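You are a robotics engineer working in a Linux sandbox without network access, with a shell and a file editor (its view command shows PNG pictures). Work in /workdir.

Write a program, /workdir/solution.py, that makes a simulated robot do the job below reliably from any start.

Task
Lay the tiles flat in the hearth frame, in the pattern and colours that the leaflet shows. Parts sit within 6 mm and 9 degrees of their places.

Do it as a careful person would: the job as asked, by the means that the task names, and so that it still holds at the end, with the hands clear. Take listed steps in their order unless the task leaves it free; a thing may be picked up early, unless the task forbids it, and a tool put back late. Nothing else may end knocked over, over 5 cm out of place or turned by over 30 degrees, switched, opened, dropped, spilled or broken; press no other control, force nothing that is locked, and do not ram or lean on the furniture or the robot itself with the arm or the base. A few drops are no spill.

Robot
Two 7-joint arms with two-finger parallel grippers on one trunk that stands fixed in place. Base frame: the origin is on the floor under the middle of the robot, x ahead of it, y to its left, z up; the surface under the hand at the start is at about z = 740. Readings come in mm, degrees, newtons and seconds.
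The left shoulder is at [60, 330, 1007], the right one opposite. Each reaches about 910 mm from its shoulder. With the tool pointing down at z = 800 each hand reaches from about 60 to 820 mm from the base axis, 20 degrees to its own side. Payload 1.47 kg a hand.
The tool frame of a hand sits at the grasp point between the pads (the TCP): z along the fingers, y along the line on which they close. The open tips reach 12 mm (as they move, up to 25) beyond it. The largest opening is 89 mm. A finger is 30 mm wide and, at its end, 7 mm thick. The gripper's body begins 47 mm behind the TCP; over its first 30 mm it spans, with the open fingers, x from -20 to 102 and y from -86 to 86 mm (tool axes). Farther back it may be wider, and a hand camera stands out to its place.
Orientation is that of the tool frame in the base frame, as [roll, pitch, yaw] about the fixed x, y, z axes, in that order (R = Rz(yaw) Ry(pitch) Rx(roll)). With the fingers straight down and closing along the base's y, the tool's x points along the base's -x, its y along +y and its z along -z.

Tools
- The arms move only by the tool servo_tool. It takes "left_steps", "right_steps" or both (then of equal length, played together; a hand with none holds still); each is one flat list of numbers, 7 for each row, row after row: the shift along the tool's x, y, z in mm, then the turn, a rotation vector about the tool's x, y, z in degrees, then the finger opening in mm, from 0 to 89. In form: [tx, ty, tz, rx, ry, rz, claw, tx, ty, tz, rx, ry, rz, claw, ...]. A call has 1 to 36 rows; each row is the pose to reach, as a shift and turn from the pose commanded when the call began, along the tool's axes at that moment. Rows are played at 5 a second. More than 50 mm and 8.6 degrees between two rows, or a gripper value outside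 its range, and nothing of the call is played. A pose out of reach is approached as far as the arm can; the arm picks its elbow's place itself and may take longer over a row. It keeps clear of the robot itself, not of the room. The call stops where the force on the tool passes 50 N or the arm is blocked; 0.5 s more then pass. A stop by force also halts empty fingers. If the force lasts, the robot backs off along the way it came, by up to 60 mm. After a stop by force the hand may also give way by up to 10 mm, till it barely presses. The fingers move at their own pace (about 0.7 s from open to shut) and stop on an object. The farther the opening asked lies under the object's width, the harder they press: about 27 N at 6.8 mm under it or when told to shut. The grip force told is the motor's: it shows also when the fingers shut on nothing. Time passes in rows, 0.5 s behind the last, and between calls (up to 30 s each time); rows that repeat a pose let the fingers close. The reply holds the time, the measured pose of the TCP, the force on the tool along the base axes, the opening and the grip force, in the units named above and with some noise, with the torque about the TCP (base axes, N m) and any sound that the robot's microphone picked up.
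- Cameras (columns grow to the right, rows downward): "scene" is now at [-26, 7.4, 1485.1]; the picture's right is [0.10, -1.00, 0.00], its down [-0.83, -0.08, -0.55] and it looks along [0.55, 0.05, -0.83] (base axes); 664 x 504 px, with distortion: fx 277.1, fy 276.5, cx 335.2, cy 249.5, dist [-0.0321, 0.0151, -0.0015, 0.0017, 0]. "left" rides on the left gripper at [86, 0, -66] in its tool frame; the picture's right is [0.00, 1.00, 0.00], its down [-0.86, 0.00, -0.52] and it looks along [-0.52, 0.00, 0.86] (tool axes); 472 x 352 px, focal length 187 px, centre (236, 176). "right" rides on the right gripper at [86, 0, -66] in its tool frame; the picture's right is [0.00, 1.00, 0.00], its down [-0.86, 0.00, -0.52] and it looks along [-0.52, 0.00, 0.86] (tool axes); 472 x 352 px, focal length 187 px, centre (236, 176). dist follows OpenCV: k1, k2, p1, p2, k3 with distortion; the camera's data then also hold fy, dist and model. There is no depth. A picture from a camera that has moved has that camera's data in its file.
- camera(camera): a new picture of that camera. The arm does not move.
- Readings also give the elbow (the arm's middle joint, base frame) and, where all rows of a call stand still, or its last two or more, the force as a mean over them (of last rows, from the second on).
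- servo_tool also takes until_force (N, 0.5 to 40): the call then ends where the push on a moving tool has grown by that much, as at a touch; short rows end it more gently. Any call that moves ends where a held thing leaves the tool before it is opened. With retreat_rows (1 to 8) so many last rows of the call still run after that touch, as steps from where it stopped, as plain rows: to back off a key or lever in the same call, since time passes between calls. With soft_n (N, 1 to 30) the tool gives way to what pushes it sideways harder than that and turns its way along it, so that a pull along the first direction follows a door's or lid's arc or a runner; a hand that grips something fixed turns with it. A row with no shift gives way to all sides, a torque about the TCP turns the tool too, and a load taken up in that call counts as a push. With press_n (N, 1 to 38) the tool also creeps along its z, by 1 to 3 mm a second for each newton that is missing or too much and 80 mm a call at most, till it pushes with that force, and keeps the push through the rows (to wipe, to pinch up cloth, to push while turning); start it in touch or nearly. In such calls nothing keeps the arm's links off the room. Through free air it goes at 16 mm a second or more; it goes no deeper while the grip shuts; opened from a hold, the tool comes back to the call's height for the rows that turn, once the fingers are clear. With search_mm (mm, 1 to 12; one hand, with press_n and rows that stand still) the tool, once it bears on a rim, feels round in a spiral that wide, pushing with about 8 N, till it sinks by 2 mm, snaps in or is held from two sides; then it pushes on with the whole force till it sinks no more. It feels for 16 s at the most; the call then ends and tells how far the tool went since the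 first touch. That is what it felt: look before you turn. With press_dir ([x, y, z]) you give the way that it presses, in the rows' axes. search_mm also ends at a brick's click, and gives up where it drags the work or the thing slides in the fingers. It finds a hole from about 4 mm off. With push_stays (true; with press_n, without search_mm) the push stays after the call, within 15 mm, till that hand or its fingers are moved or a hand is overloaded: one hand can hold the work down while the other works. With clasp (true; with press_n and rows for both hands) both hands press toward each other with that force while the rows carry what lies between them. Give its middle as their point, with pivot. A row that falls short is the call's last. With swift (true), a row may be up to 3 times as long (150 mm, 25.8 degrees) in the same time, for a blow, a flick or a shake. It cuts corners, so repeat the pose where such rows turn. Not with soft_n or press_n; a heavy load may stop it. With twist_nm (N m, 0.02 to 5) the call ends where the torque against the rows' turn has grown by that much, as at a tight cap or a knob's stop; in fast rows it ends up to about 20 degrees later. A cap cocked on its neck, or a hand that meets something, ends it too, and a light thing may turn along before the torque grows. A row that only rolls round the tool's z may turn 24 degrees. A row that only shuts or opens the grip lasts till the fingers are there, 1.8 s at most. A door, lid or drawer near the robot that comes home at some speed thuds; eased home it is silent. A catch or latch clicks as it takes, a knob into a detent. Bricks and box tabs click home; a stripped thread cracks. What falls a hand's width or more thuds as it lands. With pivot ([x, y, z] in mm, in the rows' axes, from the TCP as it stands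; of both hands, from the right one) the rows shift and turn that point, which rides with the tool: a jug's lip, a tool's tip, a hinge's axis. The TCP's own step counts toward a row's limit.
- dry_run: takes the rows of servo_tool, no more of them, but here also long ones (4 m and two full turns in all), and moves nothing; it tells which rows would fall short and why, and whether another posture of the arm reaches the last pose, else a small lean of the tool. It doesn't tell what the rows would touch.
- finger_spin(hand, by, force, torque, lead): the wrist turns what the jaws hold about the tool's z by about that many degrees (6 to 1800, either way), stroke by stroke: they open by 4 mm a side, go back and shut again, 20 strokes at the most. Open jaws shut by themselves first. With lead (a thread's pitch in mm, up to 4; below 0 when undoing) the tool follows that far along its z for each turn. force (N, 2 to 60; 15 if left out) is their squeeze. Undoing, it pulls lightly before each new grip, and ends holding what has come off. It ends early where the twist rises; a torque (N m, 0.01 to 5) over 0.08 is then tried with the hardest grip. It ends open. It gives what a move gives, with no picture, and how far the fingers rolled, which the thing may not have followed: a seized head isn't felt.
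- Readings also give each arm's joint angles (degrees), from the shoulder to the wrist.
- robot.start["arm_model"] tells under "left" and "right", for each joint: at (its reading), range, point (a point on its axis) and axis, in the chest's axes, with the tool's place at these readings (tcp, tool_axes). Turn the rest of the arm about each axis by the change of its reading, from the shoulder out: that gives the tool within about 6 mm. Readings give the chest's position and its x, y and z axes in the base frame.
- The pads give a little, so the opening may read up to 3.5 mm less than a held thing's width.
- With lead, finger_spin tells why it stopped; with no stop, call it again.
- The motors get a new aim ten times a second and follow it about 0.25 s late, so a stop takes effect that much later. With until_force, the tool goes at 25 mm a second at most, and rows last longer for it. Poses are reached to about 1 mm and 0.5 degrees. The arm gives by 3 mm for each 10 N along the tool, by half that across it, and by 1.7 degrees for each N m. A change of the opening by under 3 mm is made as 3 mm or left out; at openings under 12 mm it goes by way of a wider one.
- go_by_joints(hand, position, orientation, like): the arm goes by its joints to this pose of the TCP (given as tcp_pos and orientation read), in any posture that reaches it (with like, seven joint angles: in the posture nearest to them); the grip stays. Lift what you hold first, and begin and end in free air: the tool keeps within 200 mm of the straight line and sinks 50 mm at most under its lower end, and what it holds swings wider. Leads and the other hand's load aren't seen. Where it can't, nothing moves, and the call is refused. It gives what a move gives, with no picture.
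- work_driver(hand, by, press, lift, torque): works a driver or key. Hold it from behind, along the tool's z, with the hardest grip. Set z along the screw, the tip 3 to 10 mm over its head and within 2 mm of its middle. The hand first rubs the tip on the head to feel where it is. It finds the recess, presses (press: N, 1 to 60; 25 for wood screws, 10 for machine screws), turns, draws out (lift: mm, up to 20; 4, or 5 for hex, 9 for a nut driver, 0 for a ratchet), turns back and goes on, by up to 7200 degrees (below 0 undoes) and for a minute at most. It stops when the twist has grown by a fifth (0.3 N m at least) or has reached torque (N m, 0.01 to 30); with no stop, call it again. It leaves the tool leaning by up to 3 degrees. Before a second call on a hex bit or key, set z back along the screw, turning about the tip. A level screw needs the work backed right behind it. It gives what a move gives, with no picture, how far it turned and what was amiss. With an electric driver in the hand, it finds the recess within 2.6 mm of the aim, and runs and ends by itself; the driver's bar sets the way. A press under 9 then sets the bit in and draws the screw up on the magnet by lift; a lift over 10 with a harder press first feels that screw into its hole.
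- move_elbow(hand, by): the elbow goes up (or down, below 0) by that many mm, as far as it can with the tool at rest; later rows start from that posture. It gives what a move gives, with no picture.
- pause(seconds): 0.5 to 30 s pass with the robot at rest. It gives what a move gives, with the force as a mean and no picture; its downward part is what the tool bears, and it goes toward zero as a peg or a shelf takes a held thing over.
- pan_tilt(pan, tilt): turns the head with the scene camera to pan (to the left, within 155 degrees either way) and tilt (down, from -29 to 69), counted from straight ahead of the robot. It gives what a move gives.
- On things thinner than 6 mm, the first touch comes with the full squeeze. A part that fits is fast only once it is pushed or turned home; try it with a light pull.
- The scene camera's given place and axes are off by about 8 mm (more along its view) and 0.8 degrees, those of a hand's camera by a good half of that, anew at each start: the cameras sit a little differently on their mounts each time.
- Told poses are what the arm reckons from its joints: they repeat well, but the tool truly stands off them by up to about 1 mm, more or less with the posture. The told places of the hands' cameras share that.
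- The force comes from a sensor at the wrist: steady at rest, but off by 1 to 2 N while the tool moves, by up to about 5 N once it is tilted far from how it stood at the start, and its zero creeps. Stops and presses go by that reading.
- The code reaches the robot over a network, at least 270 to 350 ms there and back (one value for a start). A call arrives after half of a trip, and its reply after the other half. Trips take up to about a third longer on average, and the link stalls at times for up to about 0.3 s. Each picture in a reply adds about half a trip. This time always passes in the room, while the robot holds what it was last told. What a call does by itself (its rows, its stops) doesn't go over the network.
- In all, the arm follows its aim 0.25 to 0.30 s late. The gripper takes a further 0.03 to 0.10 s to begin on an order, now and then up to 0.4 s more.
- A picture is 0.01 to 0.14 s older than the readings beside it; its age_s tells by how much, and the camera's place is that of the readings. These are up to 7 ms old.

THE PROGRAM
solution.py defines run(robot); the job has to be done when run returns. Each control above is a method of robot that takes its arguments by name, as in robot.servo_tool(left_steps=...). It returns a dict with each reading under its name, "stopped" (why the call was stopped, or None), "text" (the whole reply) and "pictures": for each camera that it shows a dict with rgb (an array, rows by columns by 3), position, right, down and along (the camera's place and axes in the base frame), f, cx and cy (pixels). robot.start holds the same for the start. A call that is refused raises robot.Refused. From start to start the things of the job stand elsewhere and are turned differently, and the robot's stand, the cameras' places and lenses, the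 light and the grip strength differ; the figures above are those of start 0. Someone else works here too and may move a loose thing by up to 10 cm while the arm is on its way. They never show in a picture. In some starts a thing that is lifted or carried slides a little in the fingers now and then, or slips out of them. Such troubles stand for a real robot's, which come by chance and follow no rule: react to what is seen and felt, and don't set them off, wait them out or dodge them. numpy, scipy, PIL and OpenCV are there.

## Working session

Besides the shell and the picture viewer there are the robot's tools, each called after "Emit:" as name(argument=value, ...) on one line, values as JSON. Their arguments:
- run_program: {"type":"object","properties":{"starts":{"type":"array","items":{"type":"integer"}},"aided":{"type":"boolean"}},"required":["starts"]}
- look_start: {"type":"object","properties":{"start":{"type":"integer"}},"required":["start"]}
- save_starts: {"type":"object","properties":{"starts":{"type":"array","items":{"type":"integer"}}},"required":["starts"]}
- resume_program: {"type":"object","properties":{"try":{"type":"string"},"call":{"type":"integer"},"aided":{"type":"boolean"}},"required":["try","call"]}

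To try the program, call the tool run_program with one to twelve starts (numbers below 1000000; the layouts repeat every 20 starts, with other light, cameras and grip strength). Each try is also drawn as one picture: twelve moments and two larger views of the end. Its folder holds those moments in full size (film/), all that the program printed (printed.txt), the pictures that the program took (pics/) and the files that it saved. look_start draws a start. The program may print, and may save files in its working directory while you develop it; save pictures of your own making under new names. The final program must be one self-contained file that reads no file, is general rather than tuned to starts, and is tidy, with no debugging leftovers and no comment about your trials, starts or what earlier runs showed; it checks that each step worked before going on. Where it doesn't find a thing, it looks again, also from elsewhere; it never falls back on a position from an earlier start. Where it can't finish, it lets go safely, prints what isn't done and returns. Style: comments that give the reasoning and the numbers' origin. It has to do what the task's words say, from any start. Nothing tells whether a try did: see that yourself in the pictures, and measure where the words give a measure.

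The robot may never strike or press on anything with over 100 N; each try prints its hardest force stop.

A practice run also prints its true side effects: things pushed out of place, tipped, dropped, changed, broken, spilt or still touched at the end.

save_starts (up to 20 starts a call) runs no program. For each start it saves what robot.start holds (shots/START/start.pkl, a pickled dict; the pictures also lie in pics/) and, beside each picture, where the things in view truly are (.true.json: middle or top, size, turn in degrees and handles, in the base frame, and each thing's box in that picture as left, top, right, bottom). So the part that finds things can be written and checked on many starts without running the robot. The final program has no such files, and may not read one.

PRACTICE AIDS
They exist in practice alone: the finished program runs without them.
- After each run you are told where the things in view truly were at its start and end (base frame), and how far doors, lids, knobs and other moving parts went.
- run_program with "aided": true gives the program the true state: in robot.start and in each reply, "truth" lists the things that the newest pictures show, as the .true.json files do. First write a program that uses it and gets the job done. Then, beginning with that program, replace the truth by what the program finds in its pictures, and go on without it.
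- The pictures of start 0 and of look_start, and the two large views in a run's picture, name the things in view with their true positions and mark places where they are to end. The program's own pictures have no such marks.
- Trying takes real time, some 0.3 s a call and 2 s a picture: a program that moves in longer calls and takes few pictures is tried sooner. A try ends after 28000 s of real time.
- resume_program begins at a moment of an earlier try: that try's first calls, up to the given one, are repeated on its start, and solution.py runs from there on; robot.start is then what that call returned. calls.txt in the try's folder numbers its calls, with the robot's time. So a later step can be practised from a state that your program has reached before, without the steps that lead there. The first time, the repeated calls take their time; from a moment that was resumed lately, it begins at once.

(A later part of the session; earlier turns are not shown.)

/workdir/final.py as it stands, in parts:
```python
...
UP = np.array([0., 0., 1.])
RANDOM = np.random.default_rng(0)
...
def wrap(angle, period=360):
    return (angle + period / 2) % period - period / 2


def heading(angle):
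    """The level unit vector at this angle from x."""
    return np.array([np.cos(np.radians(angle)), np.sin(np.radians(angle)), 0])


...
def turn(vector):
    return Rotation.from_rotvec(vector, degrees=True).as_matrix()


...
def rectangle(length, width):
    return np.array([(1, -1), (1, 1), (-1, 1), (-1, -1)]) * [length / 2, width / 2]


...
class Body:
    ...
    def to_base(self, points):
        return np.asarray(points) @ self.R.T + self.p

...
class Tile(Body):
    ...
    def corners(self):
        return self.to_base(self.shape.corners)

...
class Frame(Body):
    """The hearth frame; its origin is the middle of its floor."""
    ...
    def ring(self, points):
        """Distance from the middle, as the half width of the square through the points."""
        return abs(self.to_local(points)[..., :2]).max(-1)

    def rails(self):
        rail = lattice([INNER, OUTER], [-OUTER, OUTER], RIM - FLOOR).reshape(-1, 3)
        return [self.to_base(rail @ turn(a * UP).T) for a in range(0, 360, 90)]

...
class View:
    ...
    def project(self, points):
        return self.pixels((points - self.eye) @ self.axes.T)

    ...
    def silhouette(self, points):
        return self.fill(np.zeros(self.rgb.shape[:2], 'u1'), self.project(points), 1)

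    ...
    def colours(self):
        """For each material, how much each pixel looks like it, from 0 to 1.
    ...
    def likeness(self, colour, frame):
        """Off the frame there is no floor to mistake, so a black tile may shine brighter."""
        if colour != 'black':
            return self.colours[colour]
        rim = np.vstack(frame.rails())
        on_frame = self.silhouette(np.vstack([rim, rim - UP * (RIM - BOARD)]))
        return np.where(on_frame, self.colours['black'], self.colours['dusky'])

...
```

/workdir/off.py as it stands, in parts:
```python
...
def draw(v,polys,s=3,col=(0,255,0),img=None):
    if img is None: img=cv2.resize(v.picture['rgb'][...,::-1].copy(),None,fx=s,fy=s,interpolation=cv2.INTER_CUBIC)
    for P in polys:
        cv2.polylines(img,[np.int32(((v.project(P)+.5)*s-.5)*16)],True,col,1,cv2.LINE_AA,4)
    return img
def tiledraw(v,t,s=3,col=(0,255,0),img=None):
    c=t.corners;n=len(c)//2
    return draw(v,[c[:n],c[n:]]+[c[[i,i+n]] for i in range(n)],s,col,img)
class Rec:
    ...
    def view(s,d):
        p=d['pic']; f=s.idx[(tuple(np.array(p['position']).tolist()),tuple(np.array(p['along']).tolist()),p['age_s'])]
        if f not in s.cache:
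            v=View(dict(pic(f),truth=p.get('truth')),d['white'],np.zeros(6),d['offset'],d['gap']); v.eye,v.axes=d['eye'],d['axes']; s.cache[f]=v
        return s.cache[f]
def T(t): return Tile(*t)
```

Emit:
run_program(starts=[0,6,7,12], aided=true)

```text
start 0: the program ran to its end; ended at 2862 s after 1248 calls; force stops 3, the hardest at 50 N; side effects: crew tote was pushed out of place; picture: runs/011_start0/film.png
truly, at the start (base frame, mm): square tile middle [349.0, -93.0, 758.0], turned -5.0 degrees; oblong tile middle [533.0, 209.0, 758.0], turned -110.0 degrees; triangle tile middle [463.0, -164.0, 758.0], turned -85.0 degrees; square tile middle [348.0, -240.0, 758.0], turned 121.0 degrees; oblong tile middle [465.0, 175.0, 758.0], turned -85.0 degrees; triangle tile middle [463.0, -239.0, 758.0], turned -92.0 degrees; square tile middle [535.0, -163.0, 758.0], turned -85.0 degrees; oblong tile middle [618.0, 269.0, 756.0], turned -80.0 degrees; triangle tile middle [639.0, -170.0, 758.0], turned 171.0 degrees; square tile middle [350.0, -172.0, 758.0], turned -129.0 degrees; oblong tile middle [652.0, 151.0, 758.0], turned 61.0 degrees; triangle tile middle [608.0, -239.0, 758.0], turned -94.0 degrees; centre tile middle [650.0, -60.0, 758.0], turned -90.0 degrees; hearth frame middle [490.0, -10.0, 761.0], turned -90.0 degrees; folded orange t-shirt middle [551.0, -458.0, 769.0], turned -89.0 degrees; tiling board middle [625.0, -10.0, 746.0], turned -90.0 degrees
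truly, at the end (base frame, mm): square tile middle [431.0, -73.0, 771.0], turned 0.0 degrees; oblong tile middle [494.0, 51.0, 771.0], turned 180.0 degrees; triangle tile middle [515.0, -34.0, 771.0], turned -90.0 degrees; square tile middle [553.0, 50.0, 771.0], turned 90.0 degrees; oblong tile middle [432.0, -11.0, 771.0], turned -91.0 degrees; triangle tile middle [490.0, 129.0, 758.0], turned 103.0 degrees; square tile middle [553.0, -72.0, 771.0], turned -90.0 degrees; oblong tile middle [492.0, -73.0, 771.0], turned 180.0 degrees; triangle tile middle [471.0, -33.0, 771.0], turned 180.0 degrees; square tile middle [431.0, 50.0, 771.0], turned -90.0 degrees; oblong tile middle [553.0, -11.0, 771.0], turned 90.0 degrees; triangle tile middle [515.0, 10.0, 771.0], turned -1.0 degrees; centre tile middle [650.0, -62.0, 758.0], turned -90.0 degrees; orange t-shirt middle [444.0, 351.0, 783.0], its own corners (two of the hem, then the upper outer ends) [[450.0, 269.0, 748.0], [427.0, 369.0, 746.0], [579.0, 269.0, 753.0], [379.0, 294.0, 745.0]], the middle of its top edge [498.0, 462.0, 747.0], 12% lying open; laundry tote middle [468.0, 375.0, 782.0], turned -91.0 degrees; folded orange t-shirt middle [551.0, -458.0, 769.0], turned -89.0 degrees
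The leaflet shows a blue centre.
Setback: the square sits askew in the fingers.
Setback: the left arm stopped in row 13 (left hand): the force on the tool passed its limit at 50 N (the readings are from after the stop); the commanded pose is now the measured one.
Setback: the left arm fell short of [601. 331. 824.].
Setback: the left arm stopped in row 3 (left hand): the held thing left the tool; the commanded pose is now the measured one.
Setback: the left arm stopped in row 18 (left hand): the force on the tool passed its limit at 50 N (the readings are from after the stop); the commanded pose is now the measured one.
Setback: the left arm stopped in row 3 (left hand): the force on the tool passed its limit at 50 N (the readings are from after the stop); the commanded pose is now the measured one.
Setback: the triangle sits askew in the fingers.
Setback: the triangle sits askew in the fingers.
Setback: the tile slipped out of the fingers.
Setback: the triangle sits askew in the fingers.
Setback: the triangle sits askew in the fingers.
Setback: the triangle sits askew in the fingers.
Setback: the triangle sits askew in the fingers.
Setback: the fingers missed the triangle.
Setback: the triangle sits askew in the fingers.
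Setback: the triangle sits askew in the fingers.
Setback: the tile slipped out of the fingers.
Setback: a square is not where it was.
Setback: the fingers missed the triangle.
Not done: missing or out of place: triangle, blue centre.

start 6: the program ran to its end; ended at 1281 s after 571 calls; force stops 0; side effects: none; picture: runs/011_start6/film.png
truly, at the start (base frame, mm): square tile middle [329.0, 0.0, 758.0], turned -101.0 degrees; oblong tile middle [278.0, 351.0, 758.0], turned -88.0 degrees; triangle tile middle [331.0, -83.0, 758.0], turned 72.0 degrees; square tile middle [248.0, -95.0, 758.0], turned 23.0 degrees; oblong tile middle [365.0, 325.0, 758.0], turned -85.0 degrees; triangle tile middle [251.0, 141.0, 758.0], turned 80.0 degrees; square tile middle [435.0, -13.0, 758.0], turned -85.0 degrees; oblong tile middle [440.0, 325.0, 758.0], turned -92.0 degrees; triangle tile middle [559.0, 8.0, 758.0], turned -134.0 degrees; square tile middle [266.0, -24.0, 758.0], turned 79.0 degrees; oblong tile middle [538.0, 366.0, 758.0], turned -85.0 degrees; triangle tile middle [508.0, -89.0, 758.0], turned -94.0 degrees; centre tile middle [550.0, 90.0, 758.0], turned -90.0 degrees; hearth frame middle [390.0, 140.0, 761.0], turned -90.0 degrees; folded orange t-shirt middle [451.0, -307.0, 769.0], turned -89.0 degrees; spare tile middle [550.0, 190.0, 758.0], turned -86.0 degrees
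truly, at the end (base frame, mm): square tile middle [329.0, 78.0, 771.0], turned -89.0 degrees; oblong tile middle [278.0, 351.0, 758.0], turned -88.0 degrees; triangle tile middle [405.0, -70.0, 758.0], turned 67.0 degrees; square tile middle [326.0, -20.0, 758.0], turned -120.0 degrees; oblong tile middle [365.0, 325.0, 758.0], turned -85.0 degrees; triangle tile middle [252.0, 141.0, 758.0], turned 80.0 degrees; square tile middle [449.0, 78.0, 771.0], turned -91.0 degrees; oblong tile middle [440.0, 325.0, 758.0], turned -92.0 degrees; triangle tile middle [559.0, 8.0, 758.0], turned -134.0 degrees; square tile middle [329.0, 200.0, 771.0], turned 90.0 degrees; oblong tile middle [538.0, 366.0, 758.0], turned -85.0 degrees; triangle tile middle [508.0, -89.0, 758.0], turned -94.0 degrees; centre tile middle [550.0, 90.0, 758.0], turned -90.0 degrees; orange t-shirt middle [408.0, 587.0, 788.0], its own corners (two of the hem, then the upper outer ends) [[416.0, 493.0, 747.0], [389.0, 597.0, 746.0], [537.0, 506.0, 756.0], [348.0, 518.0, 745.0]], the middle of its top edge [440.0, 697.0, 749.0], 12% lying open; folded orange t-shirt middle [451.0, -307.0, 769.0], turned -89.0 degrees; folded orange t-shirt middle [457.0, -303.0, 749.0], turned -91.0 degrees
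The leaflet shows a blue centre.
Setback: no loose square is in sight.
Setback: a square is not where it was.
Setback: the square does not go into its place.
Setback: the square does not go into its place.
Setback: the square sits askew in the fingers.
Setback: a square is not where it was.
Setback: a square is not where it was.
Setback: a square is not where it was.
Setback: the square does not go into its place.
Setback: a square is not where it was.
Setback: a square is not where it was.
Setback: the square does not go into its place.
Setback: a square is not where it was.
Not done: missing or out of place: square, square, oblong, oblong, oblong, oblong, triangle, triangle, triangle, triangle, blue centre.

start 7: the program ran to its end; ended at 1178 s after 524 calls; force stops 0; side effects: none; picture: runs/011_start7/film.png
truly, at the start (base frame, mm): square tile middle [349.0, -64.0, 758.0], turned -64.0 degrees; oblong tile middle [374.0, 336.0, 758.0], turned 29.0 degrees; triangle tile middle [345.0, 84.0, 758.0], turned -75.0 degrees; square tile middle [403.0, -123.0, 758.0], turned -2.0 degrees; oblong tile middle [562.0, 369.0, 755.0], turned 178.0 degrees; triangle tile middle [473.0, -104.0, 758.0], turned 145.0 degrees; square tile middle [538.0, -77.0, 758.0], turned -10.0 degrees; oblong tile middle [481.0, 282.0, 758.0], turned 74.0 degrees; triangle tile middle [608.0, -64.0, 758.0], turned -87.0 degrees; square tile middle [535.0, -138.0, 758.0], turned -92.0 degrees; oblong tile middle [548.0, 243.0, 758.0], turned 95.0 degrees; triangle tile middle [658.0, -148.0, 758.0], turned 81.0 degrees; centre tile middle [637.0, 33.0, 758.0], turned 76.0 degrees; folded orange t-shirt middle [551.0, -358.0, 769.0], turned -89.0 degrees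; folded orange t-shirt middle [557.0, -353.0, 749.0], turned -91.0 degrees; hearth frame middle [490.0, 90.0, 761.0], turned -90.0 degrees
truly, at the end (base frame, mm): square tile middle [429.0, 147.0, 771.0], turned -89.0 degrees; oblong tile middle [374.0, 336.0, 758.0], turned 29.0 degrees; triangle tile middle [345.0, 84.0, 758.0], turned -75.0 degrees; square tile middle [431.0, 27.0, 771.0], turned 0.0 degrees; oblong tile middle [563.0, 370.0, 754.0], turned 178.0 degrees; triangle tile middle [473.0, -104.0, 758.0], turned 145.0 degrees; square tile middle [552.0, 28.0, 771.0], turned 0.0 degrees; oblong tile middle [481.0, 282.0, 758.0], turned 74.0 degrees; triangle tile middle [608.0, -64.0, 758.0], turned -87.0 degrees; square tile middle [419.0, 150.0, 784.0], turned -93.0 degrees; oblong tile middle [548.0, 243.0, 758.0], turned 95.0 degrees; triangle tile middle [658.0, -148.0, 758.0], turned 81.0 degrees; centre tile middle [637.0, 33.0, 758.0], turned 76.0 degrees; orange t-shirt middle [508.0, 537.0, 788.0], its own corners (two of the hem, then the upper outer ends) [[516.0, 443.0, 747.0], [489.0, 547.0, 746.0], [637.0, 456.0, 756.0], [448.0, 467.0, 745.0]], the middle of its top edge [540.0, 647.0, 749.0], 12% lying open; folded orange t-shirt middle [551.0, -358.0, 769.0], turned -89.0 degrees; laundry tote middle [530.0, 545.0, 782.0], turned -90.0 degrees
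The leaflet shows a blue centre.
Setback: the tile slipped out of the fingers.
Setback: the tile slipped out of the fingers.
Setback: a square is not where it was.
Setback: the square sits askew in the fingers.
Setback: a square is not where it was.
Setback: a square is not where it was.
Setback: the tile slipped out of the fingers.
Setback: a square is not where it was.
Setback: no loose square is in sight.
Setback: no loose square is in sight.
Setback: a square is not where it was.
Setback: a square is not where it was.
Setback: no loose square is in sight.
Setback: a square is not where it was.
Not done: missing or out of place: square, square, square, oblong, oblong, oblong, oblong, triangle, triangle, triangle, triangle, blue centre.

start 12: the program ran to its end; ended at 1825 s after 727 calls; force stops 2, the hardest at 54 N; side effects: crew tote was pushed out of place; picture: runs/011_start12/film.png
truly, at the start (base frame, mm): square tile middle [408.0, -127.0, 758.0], turned 3.0 degrees; oblong tile middle [450.0, 208.0, 758.0], turned 82.0 degrees; triangle tile middle [513.0, -164.0, 758.0], turned -85.0 degrees; square tile middle [426.0, -229.0, 758.0], turned -85.0 degrees; oblong tile middle [515.0, 175.0, 758.0], turned -85.0 degrees; triangle tile middle [513.0, -239.0, 758.0], turned -92.0 degrees; square tile middle [590.0, -185.0, 758.0], turned 25.0 degrees; oblong tile middle [537.0, 272.0, 755.0], turned 148.0 degrees; triangle tile middle [658.0, -164.0, 758.0], turned -87.0 degrees; square tile middle [728.0, -188.0, 758.0], turned 151.0 degrees; oblong tile middle [707.0, 134.0, 758.0], turned -89.0 degrees; triangle tile middle [658.0, -239.0, 758.0], turned -94.0 degrees; centre tile middle [688.0, -71.0, 758.0],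 turned 103.0 degrees; hearth frame middle [540.0, -10.0, 761.0], turned -90.0 degrees; tiling board middle [675.0, -10.0, 746.0], turned -90.0 degrees; folded orange t-shirt middle [601.0, -458.0, 769.0], turned -89.0 degrees
truly, at the end (base frame, mm): square tile middle [481.0, -70.0, 771.0], turned -1.0 degrees; oblong tile middle [603.0, -9.0, 771.0], turned 91.0 degrees; triangle tile middle [513.0, -164.0, 758.0], turned -85.0 degrees; square tile middle [482.0, 52.0, 771.0], turned -90.0 degrees; oblong tile middle [481.0, -10.0, 771.0], turned -90.0 degrees; triangle tile middle [513.0, -239.0, 758.0], turned -92.0 degrees; square tile middle [603.0, -70.0, 771.0], turned 0.0 degrees; oblong tile middle [536.0, 246.0, 758.0], turned 177.0 degrees; triangle tile middle [658.0, -164.0, 758.0], turned -87.0 degrees; square tile middle [603.0, 52.0, 771.0], turned -179.0 degrees; oblong tile middle [543.0, 51.0, 771.0], turned -180.0 degrees; triangle tile middle [658.0, -239.0, 758.0], turned -94.0 degrees; centre tile middle [688.0, -71.0, 758.0], turned 103.0 degrees; orange t-shirt middle [467.0, 376.0, 783.0], its own corners (two of the hem, then the upper outer ends) [[477.0, 276.0, 748.0], [453.0, 385.0, 746.0], [604.0, 294.0, 757.0], [408.0, 306.0, 745.0]], the middle of its top edge [511.0, 484.0, 748.0], 13% lying open; laundry tote middle [495.0, 380.0, 782.0], turned -93.0 degrees; folded orange t-shirt middle [601.0, -458.0, 769.0], turned -89.0 degrees
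The leaflet shows a blue centre.
Setback: the fingers missed the square.
Setback: the laid tiles leave no room for the next.
Setback: a oblong is not where it was.
Setback: the left arm fell short of [539. 328. 825.].
Setback: the left arm fell short of [539. 329. 824.].
Setback: no loose square is in sight.
Setback: the left arm stopped in row 15 (left hand): the force on the tool passed its limit at 50 N (the readings are from after the stop); the commanded pose is now the measured one.
Setback: the left arm fell short of [539. 329. 824.].
Setback: the left arm fell short of [539. 329. 824.].
Setback: the left arm fell short of [539. 328. 824.].
Setback: the left arm stopped in row 2 (left hand): the force on the tool passed its limit at 54 N (the readings are from after the stop); the commanded pose is now the measured one.
Setback: a finger came down on something by the oblong.
Setback: a finger came down on something by the oblong.
Setback: a finger came down on something by the oblong.
Setback: a square is not where it was.
Not done: missing or out of place: square, oblong, triangle, triangle, triangle, triangle, blue centre.
```

```bash
cd /workdir && cat > tr.sh <<'E'
#!/bin/sh
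# tr.sh run from to : compact trace
awk -v a=$2 -v b=$3 '{n=substr($1,2)+0} n>=a && n<=b' runs/$1/trace.txt | sed -e 's/ t[0-9]*\]/]/; s/  */ /g; s/\[ /[/g; s/ \]/]/g; s/ [0-9.]*s$//; s/truetilt /tt/; s/ tilt 0 flat/ F/' | cut -c1-${4:-175}
E
chmod +x tr.sh; ./tr.sh 011_start6 20 215
```

```text
[24] rim [390.6 140.3] -0.06 [0.32 7.21 -4.75 -0.09 0.21 -0.16] [(64, 64), (42, 42), (44, 44), (57, 57), (48, 48), (54, 54), (43, 43)]
[24] calibrated right [0. 0. -0.4] [1.04 1.03 0.92]
[28] empty frame (array([393.1, 148.5, 765.]), -0.1) 0.1s [np.float32(0.18), np.float32(0.34), np.float32(0.45), np.float32(0.45), np.float32(0.45), np.float32(0.37)]
[30] feel True [-0.4 0.3 14.9] F [-0.6 0. 0.5] T [0.01 -0.06 0.01]
[45] rim [389.2 140.2] -0.01 [0.08 1.2 0.24 0.41 0.33 -0.11] [(64, 64), (41, 41), (35, 35), (53, 53), (37, 37), (56, 56), (46, 46)]
[45] calibrated left [-1.4 -0.1 -0.1] [1.1 1.02 0.88]
[45] PRINT The leaflet shows a blue centre.
[45] SURVEY
[55] hearth 5 120 moved [-0.1 0.9] -0.0 fit 0.94
[55] hearth 5 8 moved [0.3 0.3] 0.2 fit 0.94
[55] locate 5 black [435.9 -13. 758.5] yaw 4.8 F ov [0.86 0.83 0.81] cert 1.05 flat 1.39 free +0.02 (tilt 7 dz 0.6) | err [0.9 -0. 0.] -0.2 tt0
[55] locate 5 black [3.290e+02 1.000e-01 7.585e+02] yaw 169.1 F ov [0.84 0.9 0.82] cert 0.94 flat 1.33 free +0.05 (tilt 3 dz 2.9) | err [0. 0.1 0.] 0.1 tt0
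[55] locate 5 black [646.9 44.2 776.2] yaw -8.3 tilt 35 ODD ov [0.48 0.37] cert 0.32 flat 0.17 free +0.22 (tilt 35 dz 4.7) | err [211.9 57.2 17.7] -13.3 tt0
[55] locate 5 black [640.5 -33.7 781.] yaw -40.0 tilt 42 ODD ov [0.75 0.31] cert 0.34 flat 0.04 free +0.40 (tilt 42 dz 9.5) | err [205.5 -20.7 22.5] -45.0 tt0
[55] locate 5 black [265.4 -23.9 758.5] yaw -10.7 F ov [0.81 0.87 0.82] cert 1.00 flat 1.31 free +0.02 (tilt 4 dz 1.9) | err [-0.6 0.1 0.] 0.3 tt0
[55] locate 5 black [475.3 424.3 790.2] yaw -179.9 tilt 15 ODD ov [0.7] cert 0.42 flat 1.17 free +0.26 (tilt 15 dz 18.7) | err [40.3 437.3 31.7] -4.9 tt0
[55] locate 5 black [550.1 426.5 771.5] yaw 176.2 F ov [0.74] cert 0.52 flat 0.72 free +0.10 (tilt 77 dz 4.3) | err [115.1 439.5 13.] -8.8 tt0
[55] locate 5 black [360.4 -132.9 771.6] yaw 173.5 tilt 81 ODD ov [0.77 0.53] cert 0.43 flat 0.27 free +0.37 (tilt 81 dz 0.1) | err [112.4 -37.9 13.1] -29.5 tt0
[55] locate 5 black [465.3 419.3 805.5] yaw 89.6 tilt 18 ODD ov [0.69] cert 0.42 flat 1.12 free +0.43 (tilt 18 dz 34.0) | err [30.3 432.3 47.] -5.4 tt0
[55] locate 5 red [441.2 326.4 758.5] yaw 87.6 F ov [0.94 0.88 0.87] cert 1.06 flat 1.51 free +0.03 (tilt 3 dz 3.1) | err [1.2 1.4 0.] -0.4 tt0
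[55] locate 5 red [277. 352.2 758.5] yaw -87.7 F ov [0.9 0.86] cert 1.11 flat 1.30 free +0.01 (tilt 3 dz -0.5) | err [-1. 1.2 0.] 0.3 tt0
[55] locate 5 red [364.6 326.4 758.5] yaw 95.8 F ov [0.93 0.88 0.85] cert 0.98 flat 1.25 free +0.03 (tilt 6 dz 1.5) | err [-0.4 1.4 0.] 0.8 tt0
[55] locate 5 red [540.3 367.6 758.5] yaw -84.2 F ov [0.92 0.91 0.86] cert 1.08 flat 1.70 free +0.02 (tilt 3 dz 0.1) | err [2.3 1.6 0.] 0.8 tt0
[55] locate 5 cream [325.5 -71.8 758.5] yaw 26.8 F ov [0.87 0.83] cert 1.19 flat 1.58 free +0.10 (tilt 4 dz 5.1) | err [0.5 -0.7 0.] -0.2 tt0
[55] locate 5 cream [243.7 152. 767.] yaw 33.8 tilt 26 ODD ov [0.84 0.76 0.87] cert 1.02 flat 1.04 free +0.31 (tilt 26 dz -4.5) | err [0.3 0.1 8.5] -1.2 tt0
[55] locate 5 cream [559.2 -3.7 762.6] yaw -178.0 tilt 2 ODD ov [0.93 0.9 0.85] cert 1.28 flat 1.45 free +0.20 (tilt 2 dz 4.1) | err [-0.1 1.6 4.1] 1.0 tt0
[55] locate 5 cream [518.5 -98.8 758.5] yaw -138.2 F ov [0.93 0.92] cert 1.23 flat 1.64 free +0.06 (tilt 3 dz 3.2) | err [1.8 0.2 0.] 0.8 tt0
[55] locate 5 blue [552.8 90.5 758.5] yaw 179.9 F ov [0.88 0.9 0.85] cert 1.04 flat 1.34 free +0.03 (tilt 2 dz 2.9) | err [2.8 0.5 0.] -0.1 tt0
[55] locate 5 green [552.3 190.5 758.5] yaw -86.4 F ov [0.89 0.92 0.88 0.76] cert 0.94 flat 1.30 free +0.06 (tilt 2 dz 3.0) | err [2.3 0.5 0.] -0.4 tt0
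[55] survey done 13
[55] HANDLE black [3.290e+02 1.000e-01 7.585e+02] yaw 169.1 F 4
[59] locate 2 black [3.295e+02 6.000e-01 7.585e+02] yaw -11.0 F ov [0.95 0.86] cert 1.10 flat 1.57 free +0.03 (tilt 1 dz 0.8) | err [0.5 0.6 0.] -0.0 tt0
[59] take left cost 0 [3.295e+02 6.000e-01 7.837e+02] yaw 79 twist 130 [-0. -0.] w 39.0 open 51 depth 5.5 True
[65] taken True gap 38.8 off [0.2 -0.6 0.6]
[65] lay [-62.5 -62.5] yaw 90
[67] hold [-1.3 0.3 0.3] pitch 1.2 score 1.56 cert 1.5 gap 38.8 | err [1.9 -0.9 -0.8] 0.0 tt1
[67] hearth 1 8 moved [1.6 -2.1] 0.6 fit 0.96
[69] feel False [0.4 -0. -0.1]
[76] hearth 2 8 moved [0.3 0.6] -0.7 fit 0.97
[76] locate 2 black [328.9 79.6 771.5] yaw 90.5 F ov [0.94 0.95] cert 1.15 flat 1.64 free +0.04 (tilt 4 dz 2.7) | err [0.9 1.6 0.] -0.5 tt0
[76] SEAT black [-1.4 2.1] [2.5 0.4]
[76] DRAG black [328.9 79.6 771.5] yaw 90.5 F [1.4 -2.1] -0.4
[78] feel True [0.4 -0.7 15.8] F [-0.3 0.3 0.4] T [-0.01 -0.05 0.]
[85] hearth 2 8 moved [0.1 -0.6] 0.2 fit 0.97
[85] locate 2 black [329.3 78.8 771.5] yaw -178.7 F ov [0.93 0.95] cert 1.15 flat 1.63 free +0.00 (tilt 3 dz 0.7) | err [0.3 0.8 0.] 0.3 tt0
[85] SEAT black [-1.3 2.2] [2.6 1.]
[85] DRAG black [329.3 78.8 771.5] yaw -178.7 F [1.3 -2.2] -1.0
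[87] feel True [-0.7 0.3 15.7] F [-0.1 -0.1 0.8] T [0.06 0.02 -0.01]
[94] hearth 2 8 moved [-1.9 2.4] -0.3 fit 0.96
[94] locate 2 black [329.9 78.4 771.5] yaw 90.7 F ov [0.93 0.91] cert 1.16 flat 1.68 free +0.05 (tilt 1 dz 1.7) | err [0.9 0.4 0.] -0.3 tt0
[94] SEAT black [1.6 -0.8] [1.8 0.6]
[94] HANDLE black [435.9 -13. 758.5] yaw 4.8 F 3
[98] locate 2 black [435.8 -11.7 758.5] yaw 5.2 F ov [0.95 0.83] cert 1.22 flat 1.64 free +0.01 (tilt 0 dz 0.4) | err [0.8 1.3 0.] 0.2 tt0
[98] take left cost 0 [435.8 -11.7 783.7] yaw 95 twist 137 [-0. -0.] w 39.0 open 51 depth 5.5 True
[103] taken True gap 39.2 off [0.6 0. 0.1]
[103] lay [62.5 -62.5] yaw 90
[105] hold [-3.3 0.2 0.6] pitch 2.2 score 1.59 cert 1.65 gap 39.2 | err [1.9 -2.1 -1.4] -0.0 tt0
[105] hearth 1 8 moved [-1.9 -2.5] -1.2 fit 0.83
[107] feel False [0.4 0.6 -0.]
[114] hearth 2 8 moved [0.4 1.6] 0.1 fit 0.88
[114] locate 2 black [448.9 79.3 771.5] yaw 89.3 F ov [0.94 0.9] cert 1.14 flat 1.65 free +0.06 (tilt 1 dz 1.2) | err [0.9 1.3 0.] 0.3 tt0
[114] SEAT black [-1.7 2.1] [2.7 0.4]
[114] DRAG black [448.9 79.3 771.5] yaw 89.3 F [1.7 -2.1] -0.4
[116] feel True [-0.2 -0.4 16.1] F [-0.7 0. 0.5] T [0. -0.1 0.01]
[123] hearth 2 8 moved [-0. -0.2] -0.2 fit 0.88
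[123] locate 2 black [449.1 78.9 771.5] yaw -0.8 F ov [0.95 0.9] cert 1.16 flat 1.66 free +0.05 (tilt 1 dz 1.2) | err [1.1 0.9 0.] 0.2 tt0
[123] SEAT black [-1.3 2.1] [2.4 0.4]
[123] DRAG black [449.1 78.9 771.5] yaw -0.8 F [1.2 -2.1] -0.4
[125] feel True [0.5 -0.3 15.8] F [0.3 -0.4 -0.1] T [0.06 0.05 0.]
[132] hearth 2 8 moved [1.6 0.9] 1.3 fit 0.91
[132] locate 2 black [449.2 78.6 771.5] yaw 179.4 F ov [0.87 0.88] cert 1.13 flat 1.60 free +0.04 (tilt 1 dz 0.7) | err [0.2 0.6 0.] 0.4 tt0
[132] SEAT black [-4.1 -0.6] [4.1 0.6]
[132] HANDLE black [265.4 -23.9 758.5] yaw -10.7 F 2
[136] locate 2 black [267.2 -23.9 758.5] yaw -100.6 F ov [0.97 0.85] cert 1.14 flat 1.60 free +0.03 (tilt 1 dz 1.6) | err [1.2 0.1 0.] 0.4 tt0
[136] take left cost 2 [267.2 -23.9 783.7] yaw -11 twist 49 [-0. -0.] w 39.0 open 51 depth 5.5 True
[141] taken True gap 39.2 off [-0. -0.7 -0.5]
[141] lay [-62.5 62.5] yaw 360
[143] hold [-3.4 -0.7 0.5] pitch 1.4 score 1.43 cert 1.14 gap 39.2 | err [-2.5 1.1 -1.4] -0.1 tt0
[143] hearth 1 8 moved [-1.2 -2.6] 0.4 fit 0.94
[145] feel False [0.2 0.4 -0.5]
[152] hearth 2 8 moved [1. -0.2] -0.7 fit 0.96
[152] locate 2 black [330.2 200.9 771.5] yaw 90.8 F ov [0.85 0.85] cert 0.94 flat 1.59 free +0.14 (tilt 4 dz 2.6) | err [1.2 0.9 0.] 0.8 tt0
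[152] SEAT black [1.9 -0.6] [2. 1.1]
[152] PRINT Setback: no loose square is in sight.
[154] SURVEY
[164] hearth 5 120 moved [0.3 1.6] 0.6 fit 0.82
[164] hearth 5 8 moved [0.3 0.2] -0.2 fit 0.82
[164] locate 5 black [329.1 194.8 771.5] yaw 1.2 F ov [0.87 0.77 0.84 0.39] cert 0.61 flat 1.16 free +0.05 (tilt 6 dz 2.6) | err [0.1 -5.2 0.] 1.2 tt0
[164] locate 5 black [649.3 44. 785.] yaw 144.2 tilt 58 ODD ov [0.58 0.72 0.43] cert 0.34 flat 0.16 free +0.27 (tilt 58 dz 13.5) | err [200.3 -34. 13.5] -34.8 tt0
[164] locate 5 black [646.1 -28.1 790.7] yaw -165.2 tilt 84 ODD ov [0.17] cert 0.19 flat 0.03 free +0.50 (tilt 84 dz 19.2) | err [197.1 -106.1 19.2] 15.8 tt0
[164] locate 5 black [473.8 425.8 795.8] yaw -179.4 tilt 17 ODD ov [0.62] cert 0.37 flat 1.16 free +0.31 (tilt 17 dz 24.3) | err [144.8 225.8 24.3] 0.6 tt0
[164] locate 5 black [650.5 -134.4 770.6] yaw -76.5 tilt 84 ODD ov [0.72] cert 0.63 flat 0.36 free +0.32 (tilt 84 dz -0.9) | err [201.5 -212.4 -0.9] 14.5 tt0
[164] locate 5 black [559.7 432.2 758.5] yaw 80.8 F ov [0.8] cert 0.48 flat 0.63 free +0.06 (tilt 16 dz 1.5) | err [230.7 232.2 -13.] -9.2 tt0
[164] locate 5 black [466.2 426.8 811.7] yaw 44.7 tilt 22 ODD ov [0.6] cert 0.24 flat 1.12 free +0.34 (tilt 22 dz 40.2) | err [137.2 226.8 40.2] 44.7 tt0
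[164] locate 5 black [247.1 -95.6 758.5] yaw 112.9 F ov [0.77 0.72] cert 0.87 flat 1.29 free +0.01 (tilt 3 dz 0.7) | err [-0.9 -0.6 0.] -0.1 tt0
[164] locate 5 cream [401. -58.5 758.5] yaw 22.7 F ov [0.89 0.85] cert 1.26 flat 1.61 free +0.06 (tilt 3 dz 4.5) | err [0.9 -0.8 0.] 0.7 tt0
[164] locate 5 cream [559.2 -3.9 762.5] yaw -178.6 tilt 1 ODD ov [0.96 0.87 0.85] cert 1.24 flat 1.43 free +0.18 (tilt 1 dz 4.0) | err [-0.1 1.4 4.] 0.4 tt0
[164] locate 5 cream [243.9 152. 766.5] yaw 32.5 tilt 25 ODD ov [0.86 0.82 0.76 0.69] cert 0.87 flat 1.21 free +0.29 (tilt 25 dz -5.0) | err [-0.4 0.1 8.] -2.5 tt0
[164] survey done 14
[164] REVIEW 2
[172] hearth 4 15 moved [-0.4 -0.2] 0.1 fit 0.92
[172] locate 4 black [328.8 193.7 771.5] yaw 1.7 F ov [0.83 0.7 0.33] cert 0.39 flat 0.97 free +0.07 (tilt 4 dz 3.1) | err [-0.2 -6.3 0.] 1.7 tt0
[172] PRINT Setback: a square is not where it was.
[176] SURVEY
[186] hearth 5 120 moved [-0.5 0.2] -0.2 fit 0.89
[186] hearth 5 8 moved [0.8 0.5] 0.2 fit 0.89
[186] locate 5 black [328.7 200.9 771.5] yaw -90.0 F ov [0.83 0.71 0.24] cert 0.53 flat 0.93 free +0.07 (tilt 6 dz 4.2) | err [-0.3 0.9 0.] -0.0 tt0
[186] locate 5 black [328.7 200.9 771.5] yaw -179.6 F ov [0.83 0.71 0.24] cert 0.53 flat 0.93 free +0.07 (tilt 7 dz 3.8) | err [-0.3 0.9 0.] 0.4 tt0
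[186] locate 5 black [660.2 52.4 764.4] yaw 80.8 tilt 53 ODD ov [0.46 0.5 0.41] cert 0.23 flat 0.15 free +0.14 (tilt 53 dz 5.9) | err [211.2 -25.6 -7.1] -8.2 tt0
[186] locate 5 black [650.9 -21.4 785.3] yaw -4.2 tilt 88 ODD ov [0.55 0.67 0.35] cert 0.43 flat 0.12 free +0.40 (tilt 88 dz 13.8) | err [201.9 -99.4 13.8] -3.2 tt0
[186] locate 5 black [329.2 78.3 771.5] yaw -179.8 F ov [0.74 0.94 0.89 0.22] cert 0.65 flat 1.24 free +0.05 (tilt 2 dz 1.4) | err [0.2 0.3 0.] -0.8 tt0
[186] locate 5 black [483.1 425.5 793.7] yaw 0.5 tilt 14 ODD ov [0.72] cert 0.54 flat 1.24 free +0.35 (tilt 14 dz 22.2) | err [154.1 225.5 22.2] 0.5 tt0
[186] locate 5 black [479.5 423.5 800.5] yaw -90.1 tilt 13 ODD ov [0.73] cert 0.53 flat 1.18 free +0.41 (tilt 13 dz 29.0) | err [150.5 223.5 29.] -0.1 tt0
[186] locate 5 cream [244.1 151.8 768.2] yaw 34.0 tilt 26 ODD ov [0.84 0.79 0.92] cert 1.13 flat 1.09 free +0.27 (tilt 26 dz -3.3) | err [-0.3 -0.1 9.7] -1.0 tt0
[186] locate 5 cream [562.2 -4.3 758.5] yaw -178.5 F ov [0.88 0.91 0.78] cert 1.09 flat 1.46 free +0.11 (tilt 1 dz 3.7) | err [3. 1. 0.] 0.5 tt0
[186] survey done 13
[186] REVIEW 2
[194] hearth 4 15 moved [-0.1 -0.5] 0.1 fit 0.95
[194] locate 4 black [328.7 78. 771.5] yaw -0.1 F ov [0.8 0.79 0.82 0.95] cert 0.86 flat 1.71 free +0.04 (tilt 1 dz 1.6) | err [-0.3 0. 0.] -1.1 tt0
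[194] locate 4 black [449.9 78.2 771.5] yaw -89.8 F ov [0.77 0.9 0.93 0.82] cert 0.86 flat 1.69 free +0.05 (tilt 6 dz 3.1) | err [0.9 0.2 0.] 1.2 tt0
[194] HANDLE black [247.1 -95.6 758.5] yaw 112.9 F 2
[198] locate 2 black [230.5 -90. 819.2] yaw -141.4 tilt 25 ODD ov [0.6 0.69] cert 0.20 flat 1.43 free +0.73 (tilt 25 dz 47.7) | err [-17.5 5. 60.7] 15.6 tt0
[202] locate 4 black [249.2 -94.4 758.5] yaw -157.4 F ov [0.86 0.7 0.81 0.79] cert 0.89 flat 1.53 free +0.10 (tilt 3 dz 2.0) | err [1.2 0.6 0.] -0.4 tt0
[202] take left cost 9 [249.2 -94.4 783.7] yaw 23 twist 89 [-0. -0.] w 39.0 open 51 depth 5.5 True
[208] taken True gap 38.8 off [-0.5 0.2 -0.]
[208] lay [-62.5 62.5] yaw 360
[210] hold [9.8 1.2 -0.2] pitch 5.1 score 1.41 cert 0.68 gap 38.8 | err [10.7 -0.6 -0.3] -0.5 tt0
[210] hearth 1 8 moved [-0.5 -1.8] 1.1 fit 0.94
[212] feel True [0.4 0.4 12.1] F [-0.1 0.4 1.] T [-0.01 0. 0.01]
[214] hold [20.2 0.9 0.1] pitch 5.2 score 1.62 cert 0.73 gap 38.8 | err [10.5 -2.9 24.8] 1.0 tt0
[214] hearth 1 8 moved [0.8 0.2] -0.0 fit 0.92
```

```bash
cd /workdir && cat > vw.py <<'E'
from off import *
import sys
# vw.py run n kind index [zoom] : crops around the located tile with likeness
R=Rec(sys.argv[1]); n=int(sys.argv[2]); k=int(sys.argv[3]); S=int(sys.argv[4]) if len(sys.argv)>4 else 3
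r=[r for r in R.rec if r['n']==n and r['kind']=='locate'][k]
V=[R.view(d) for d in r['views']]; fr=Frame(*r['frame']); t=T(r['out']); cols=[]
for v in V:
    c=v.project(t.p[None])[0]
    if not(-20<c[0]<490 and -20<c[1]<320): continue
    im=tiledraw(v,t,S,(0,255,255)); im=draw(v,[fr.to_base(np.c_[rectangle(2*a,2*a),[z]*4]) for a,z in((83,6),(98,6))],S,img=im)
    raw=draw(v,[],S)
    lk=cv2.cvtColor(cv2.resize(np.uint8(255*v.likeness(t.colour,fr)*(.4+.6*v.usable)),None,fx=S,fy=S),cv2.COLOR_GRAY2BGR)
    H=180
    def crop(a): return cv2.getRectSubPix(a,(2*H,2*H),tuple(float(x) for x in c*S))
    cols.append(np.vstack([crop(np.uint8(255*(raw/255)**.7)),crop(im),crop(lk)]))
cv2.imwrite('v/c.png',np.hstack(cols))
E
python3 vw.py 011_start6 172 0 2; cp v/c.png v/a.png; python3 vw.py 011_start6 186 0 3; python3 -c "
import cv2,numpy as np
a,b=cv2.imread('v/a.png'),cv2.imread('v/c.png'); keep=np.r_[0:360,720:1080]; w=max(a.shape[1],b.shape[1]); P=lambda x:np.pad(x,((0,0),(0,w-x.shape[1]),(0,0)))
cv2.imwrite('v/c.png',np.vstack([P(a[keep]),P(b[keep])]))"
```

```text
(no output)
```

View /workdir/v/c.png

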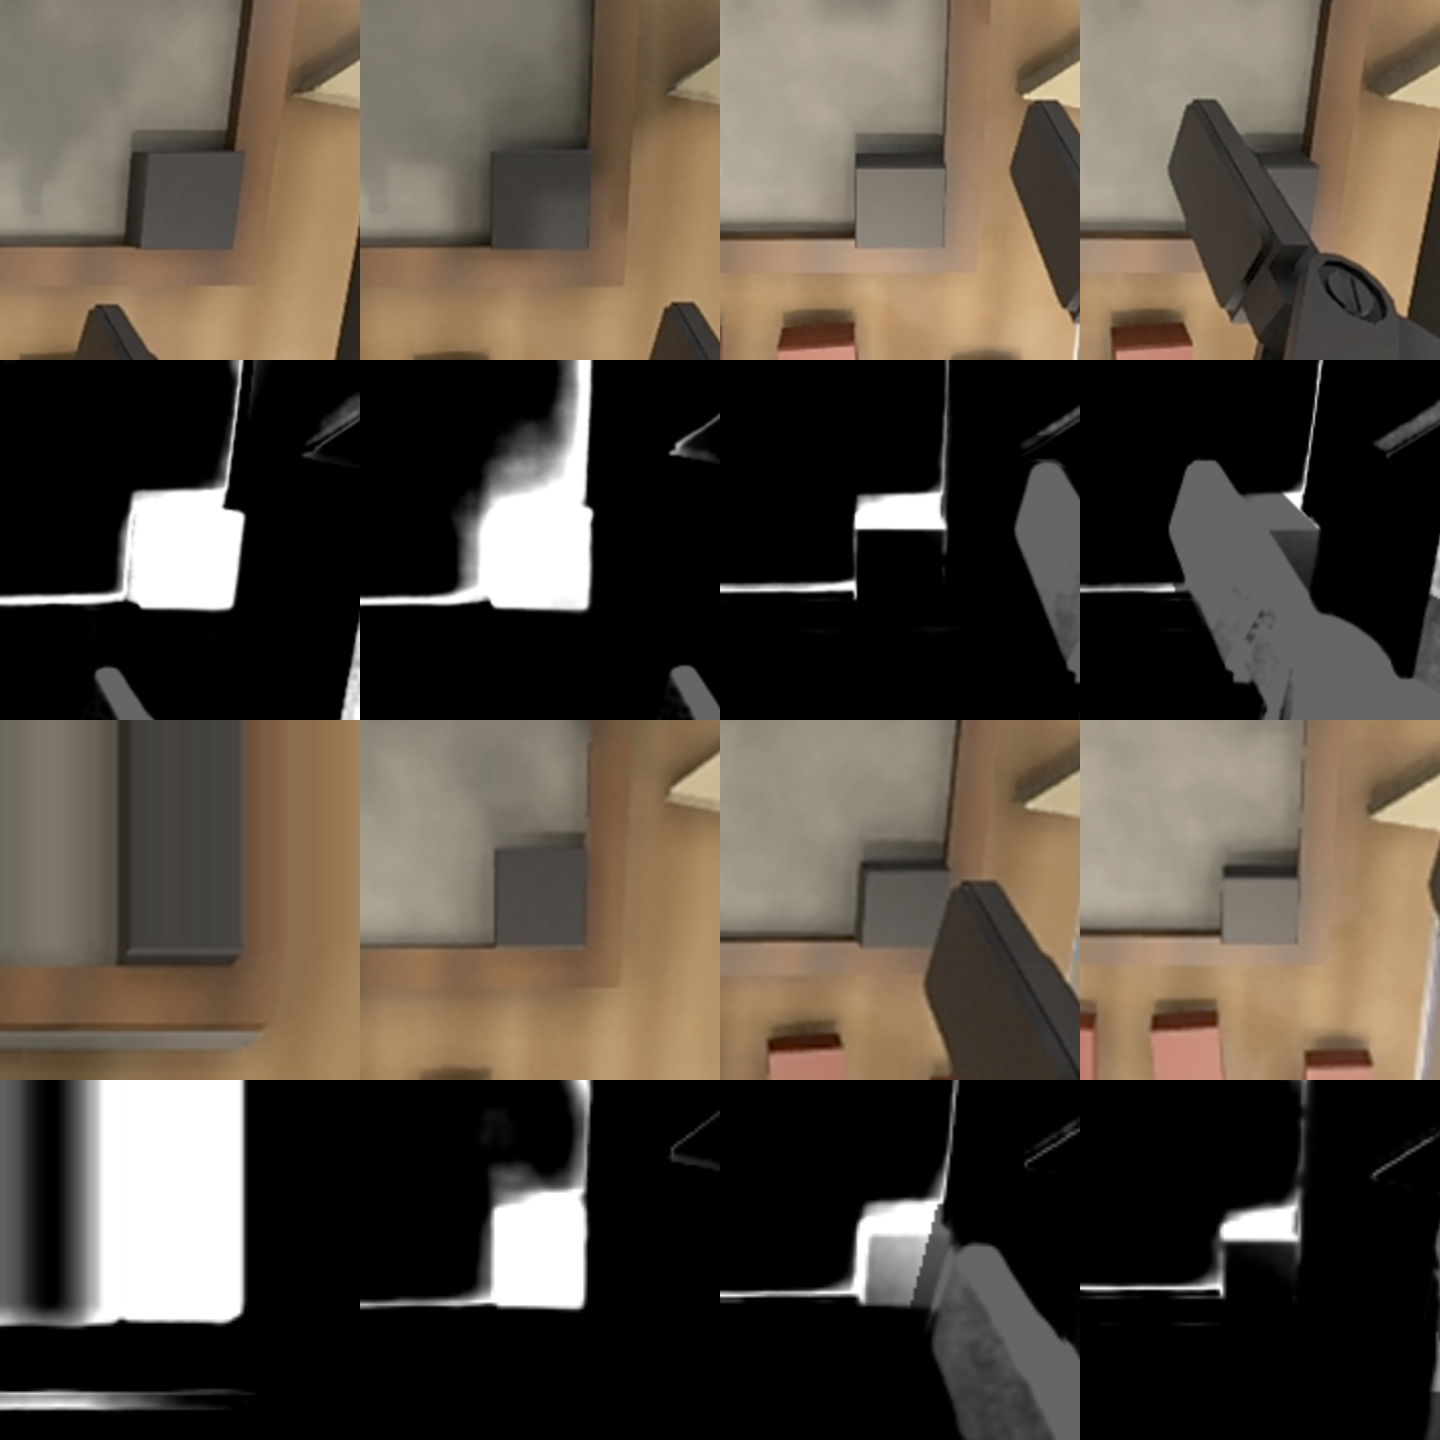

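```bash
cd /workdir && cat > lab.py <<'E'
from off import *
import sys
CO={'square tile':'black','oblong tile':'red','triangle tile':'cream','centre tile':'blue','spare tile':'green'}
def truetiles(truth):
    out=[]
    for u in truth or []:
        if u['name'] in CO:
            c=CO[u['name']]; y=u['yaw']-(45 if c=='cream' else 0)
            t=Tile(c,np.array(u['centre'])+[0,0,.5]+(13.3*heading(u['yaw']+45) if c=='cream' else 0),turn(y*UP),u['tilt']<2); out.append(t)
    return out
def trueframe(truth):
    for u in truth or []:
        if 'frame' in u['name']: return Frame(u['centre'],wrap(u['yaw'],90))
def allviews(R):
    seen={}
    for r in R.rec:
        for d in r['views']:
            k=d['pic']['n']
            if k not in seen: seen[k]=1; yield r,d
def samples(run,every=3):
    R=Rec(run); S={}
    for i,(r,d) in enumerate(allviews(R)):
        if i%every: continue
        R.cache={}; v=R.view(d); tt=truetiles(v.picture['truth']); fr=trueframe(v.picture['truth'])
        if fr is None: continue
        level=v.rgb.mean(2)+4; a=(v.rgb[...,0]-v.rgb[...,1])/level; b=(v.rgb[...,1]-v.rgb[...,2])/level
        wood=v.colours['wood']; br=np.log(level/np.median(level[wood*v.usable>.8].tolist() or level))
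        F=np.dstack([a,b,br,level]); sil={t:v.silhouette(t.corners) for t in tt}; tot=sum(sil.values())
        def add(name,m,er=2):
            m=(cv2.erode(np.uint8(m),None,iterations=er)>0)&(v.usable>0); x=F[m]
            if len(x): S.setdefault(name,[]).append(x[RANDOM.integers(0,len(x),min(len(x)//8+1,300))])
        for t in tt:
            if not t.flat: continue
            n=len(t.shape.outline); top=v.silhouette(t.corners[:n]); alone=tot==1
            add(t.colour+' top'+(' in' if fr.ring(t.p)<83 else ''),top*alone); add(t.colour+' side',(sil[t]-top==1)*alone,2)
        add('floor',v.silhouette(fr.to_base(np.c_[rectangle(160,160),[0]*4]))*v.silhouette(fr.to_base(np.c_[rectangle(160,160),[6]*4]))*(tot==0),3)
        add('rail',(sum(v.silhouette(x) for x in fr.rails())>0)*(tot==0))
    return {k:np.vstack(x) for k,x in S.items()}
if __name__=='__main__':
    out={r:samples(r) for r in sys.argv[1:]}; pickle.dump(out,open('v/samples.pkl','wb'))
E
time python3 lab.py 011_start0 011_start6 011_start7 011_start12 010_start0 && cat > pl.py <<'E'
import pickle,numpy as np,cv2
D=pickle.load(open('v/samples.pkl','rb')); rows=[]
C={'floor':(0,200,0),'black top in':(0,0,255),'black top':(255,0,255),'black side':(255,128,0)}
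for ax,(x0,x1),(y0,y1) in (((1,2),(-.3,.2),(-2,1)),((0,1),(-.2,.2),(-.3,.2))):
  row=[]
  for run,S in D.items():
    im=np.full((380,380,3),255,'u1')
    for gx in np.arange(-.3,.31,.1): p=int((gx-x0)/(x1-x0)*380); im[:,max(0,min(379,p))]=128 if abs(gx)<1e-6 else 220
    for gy in np.arange(-2,1,.5) if ax[1]==2 else np.arange(-.3,.3,.1): p=int((y1-gy)/(y1-y0)*380); im[max(0,min(379,p))]=128 if abs(gy)<1e-6 else 220
    P=[(q,c) for k,c in C.items() if k in S for q in S[k][np.random.randint(0,len(S[k]),4000 if 'side' not in k else 800)]]
    for i in np.random.permutation(len(P)):
        q,c=P[i]; x,y=int((q[ax[0]]-x0)/(x1-x0)*380),int((y1-q[ax[1]])/(y1-y0)*380)
        if 0<=x<380 and 0<=y<380: im[y,x]=c
    cv2.putText(im,run,(5,15),0,.5,0); row.append(im)
  rows.append(np.hstack(row))
cv2.imwrite('v/c.png',np.vstack(rows))
E
python3 pl.py
```

```text
real	0m23.513s
user	0m22.754s
sys	0m0.581s
```

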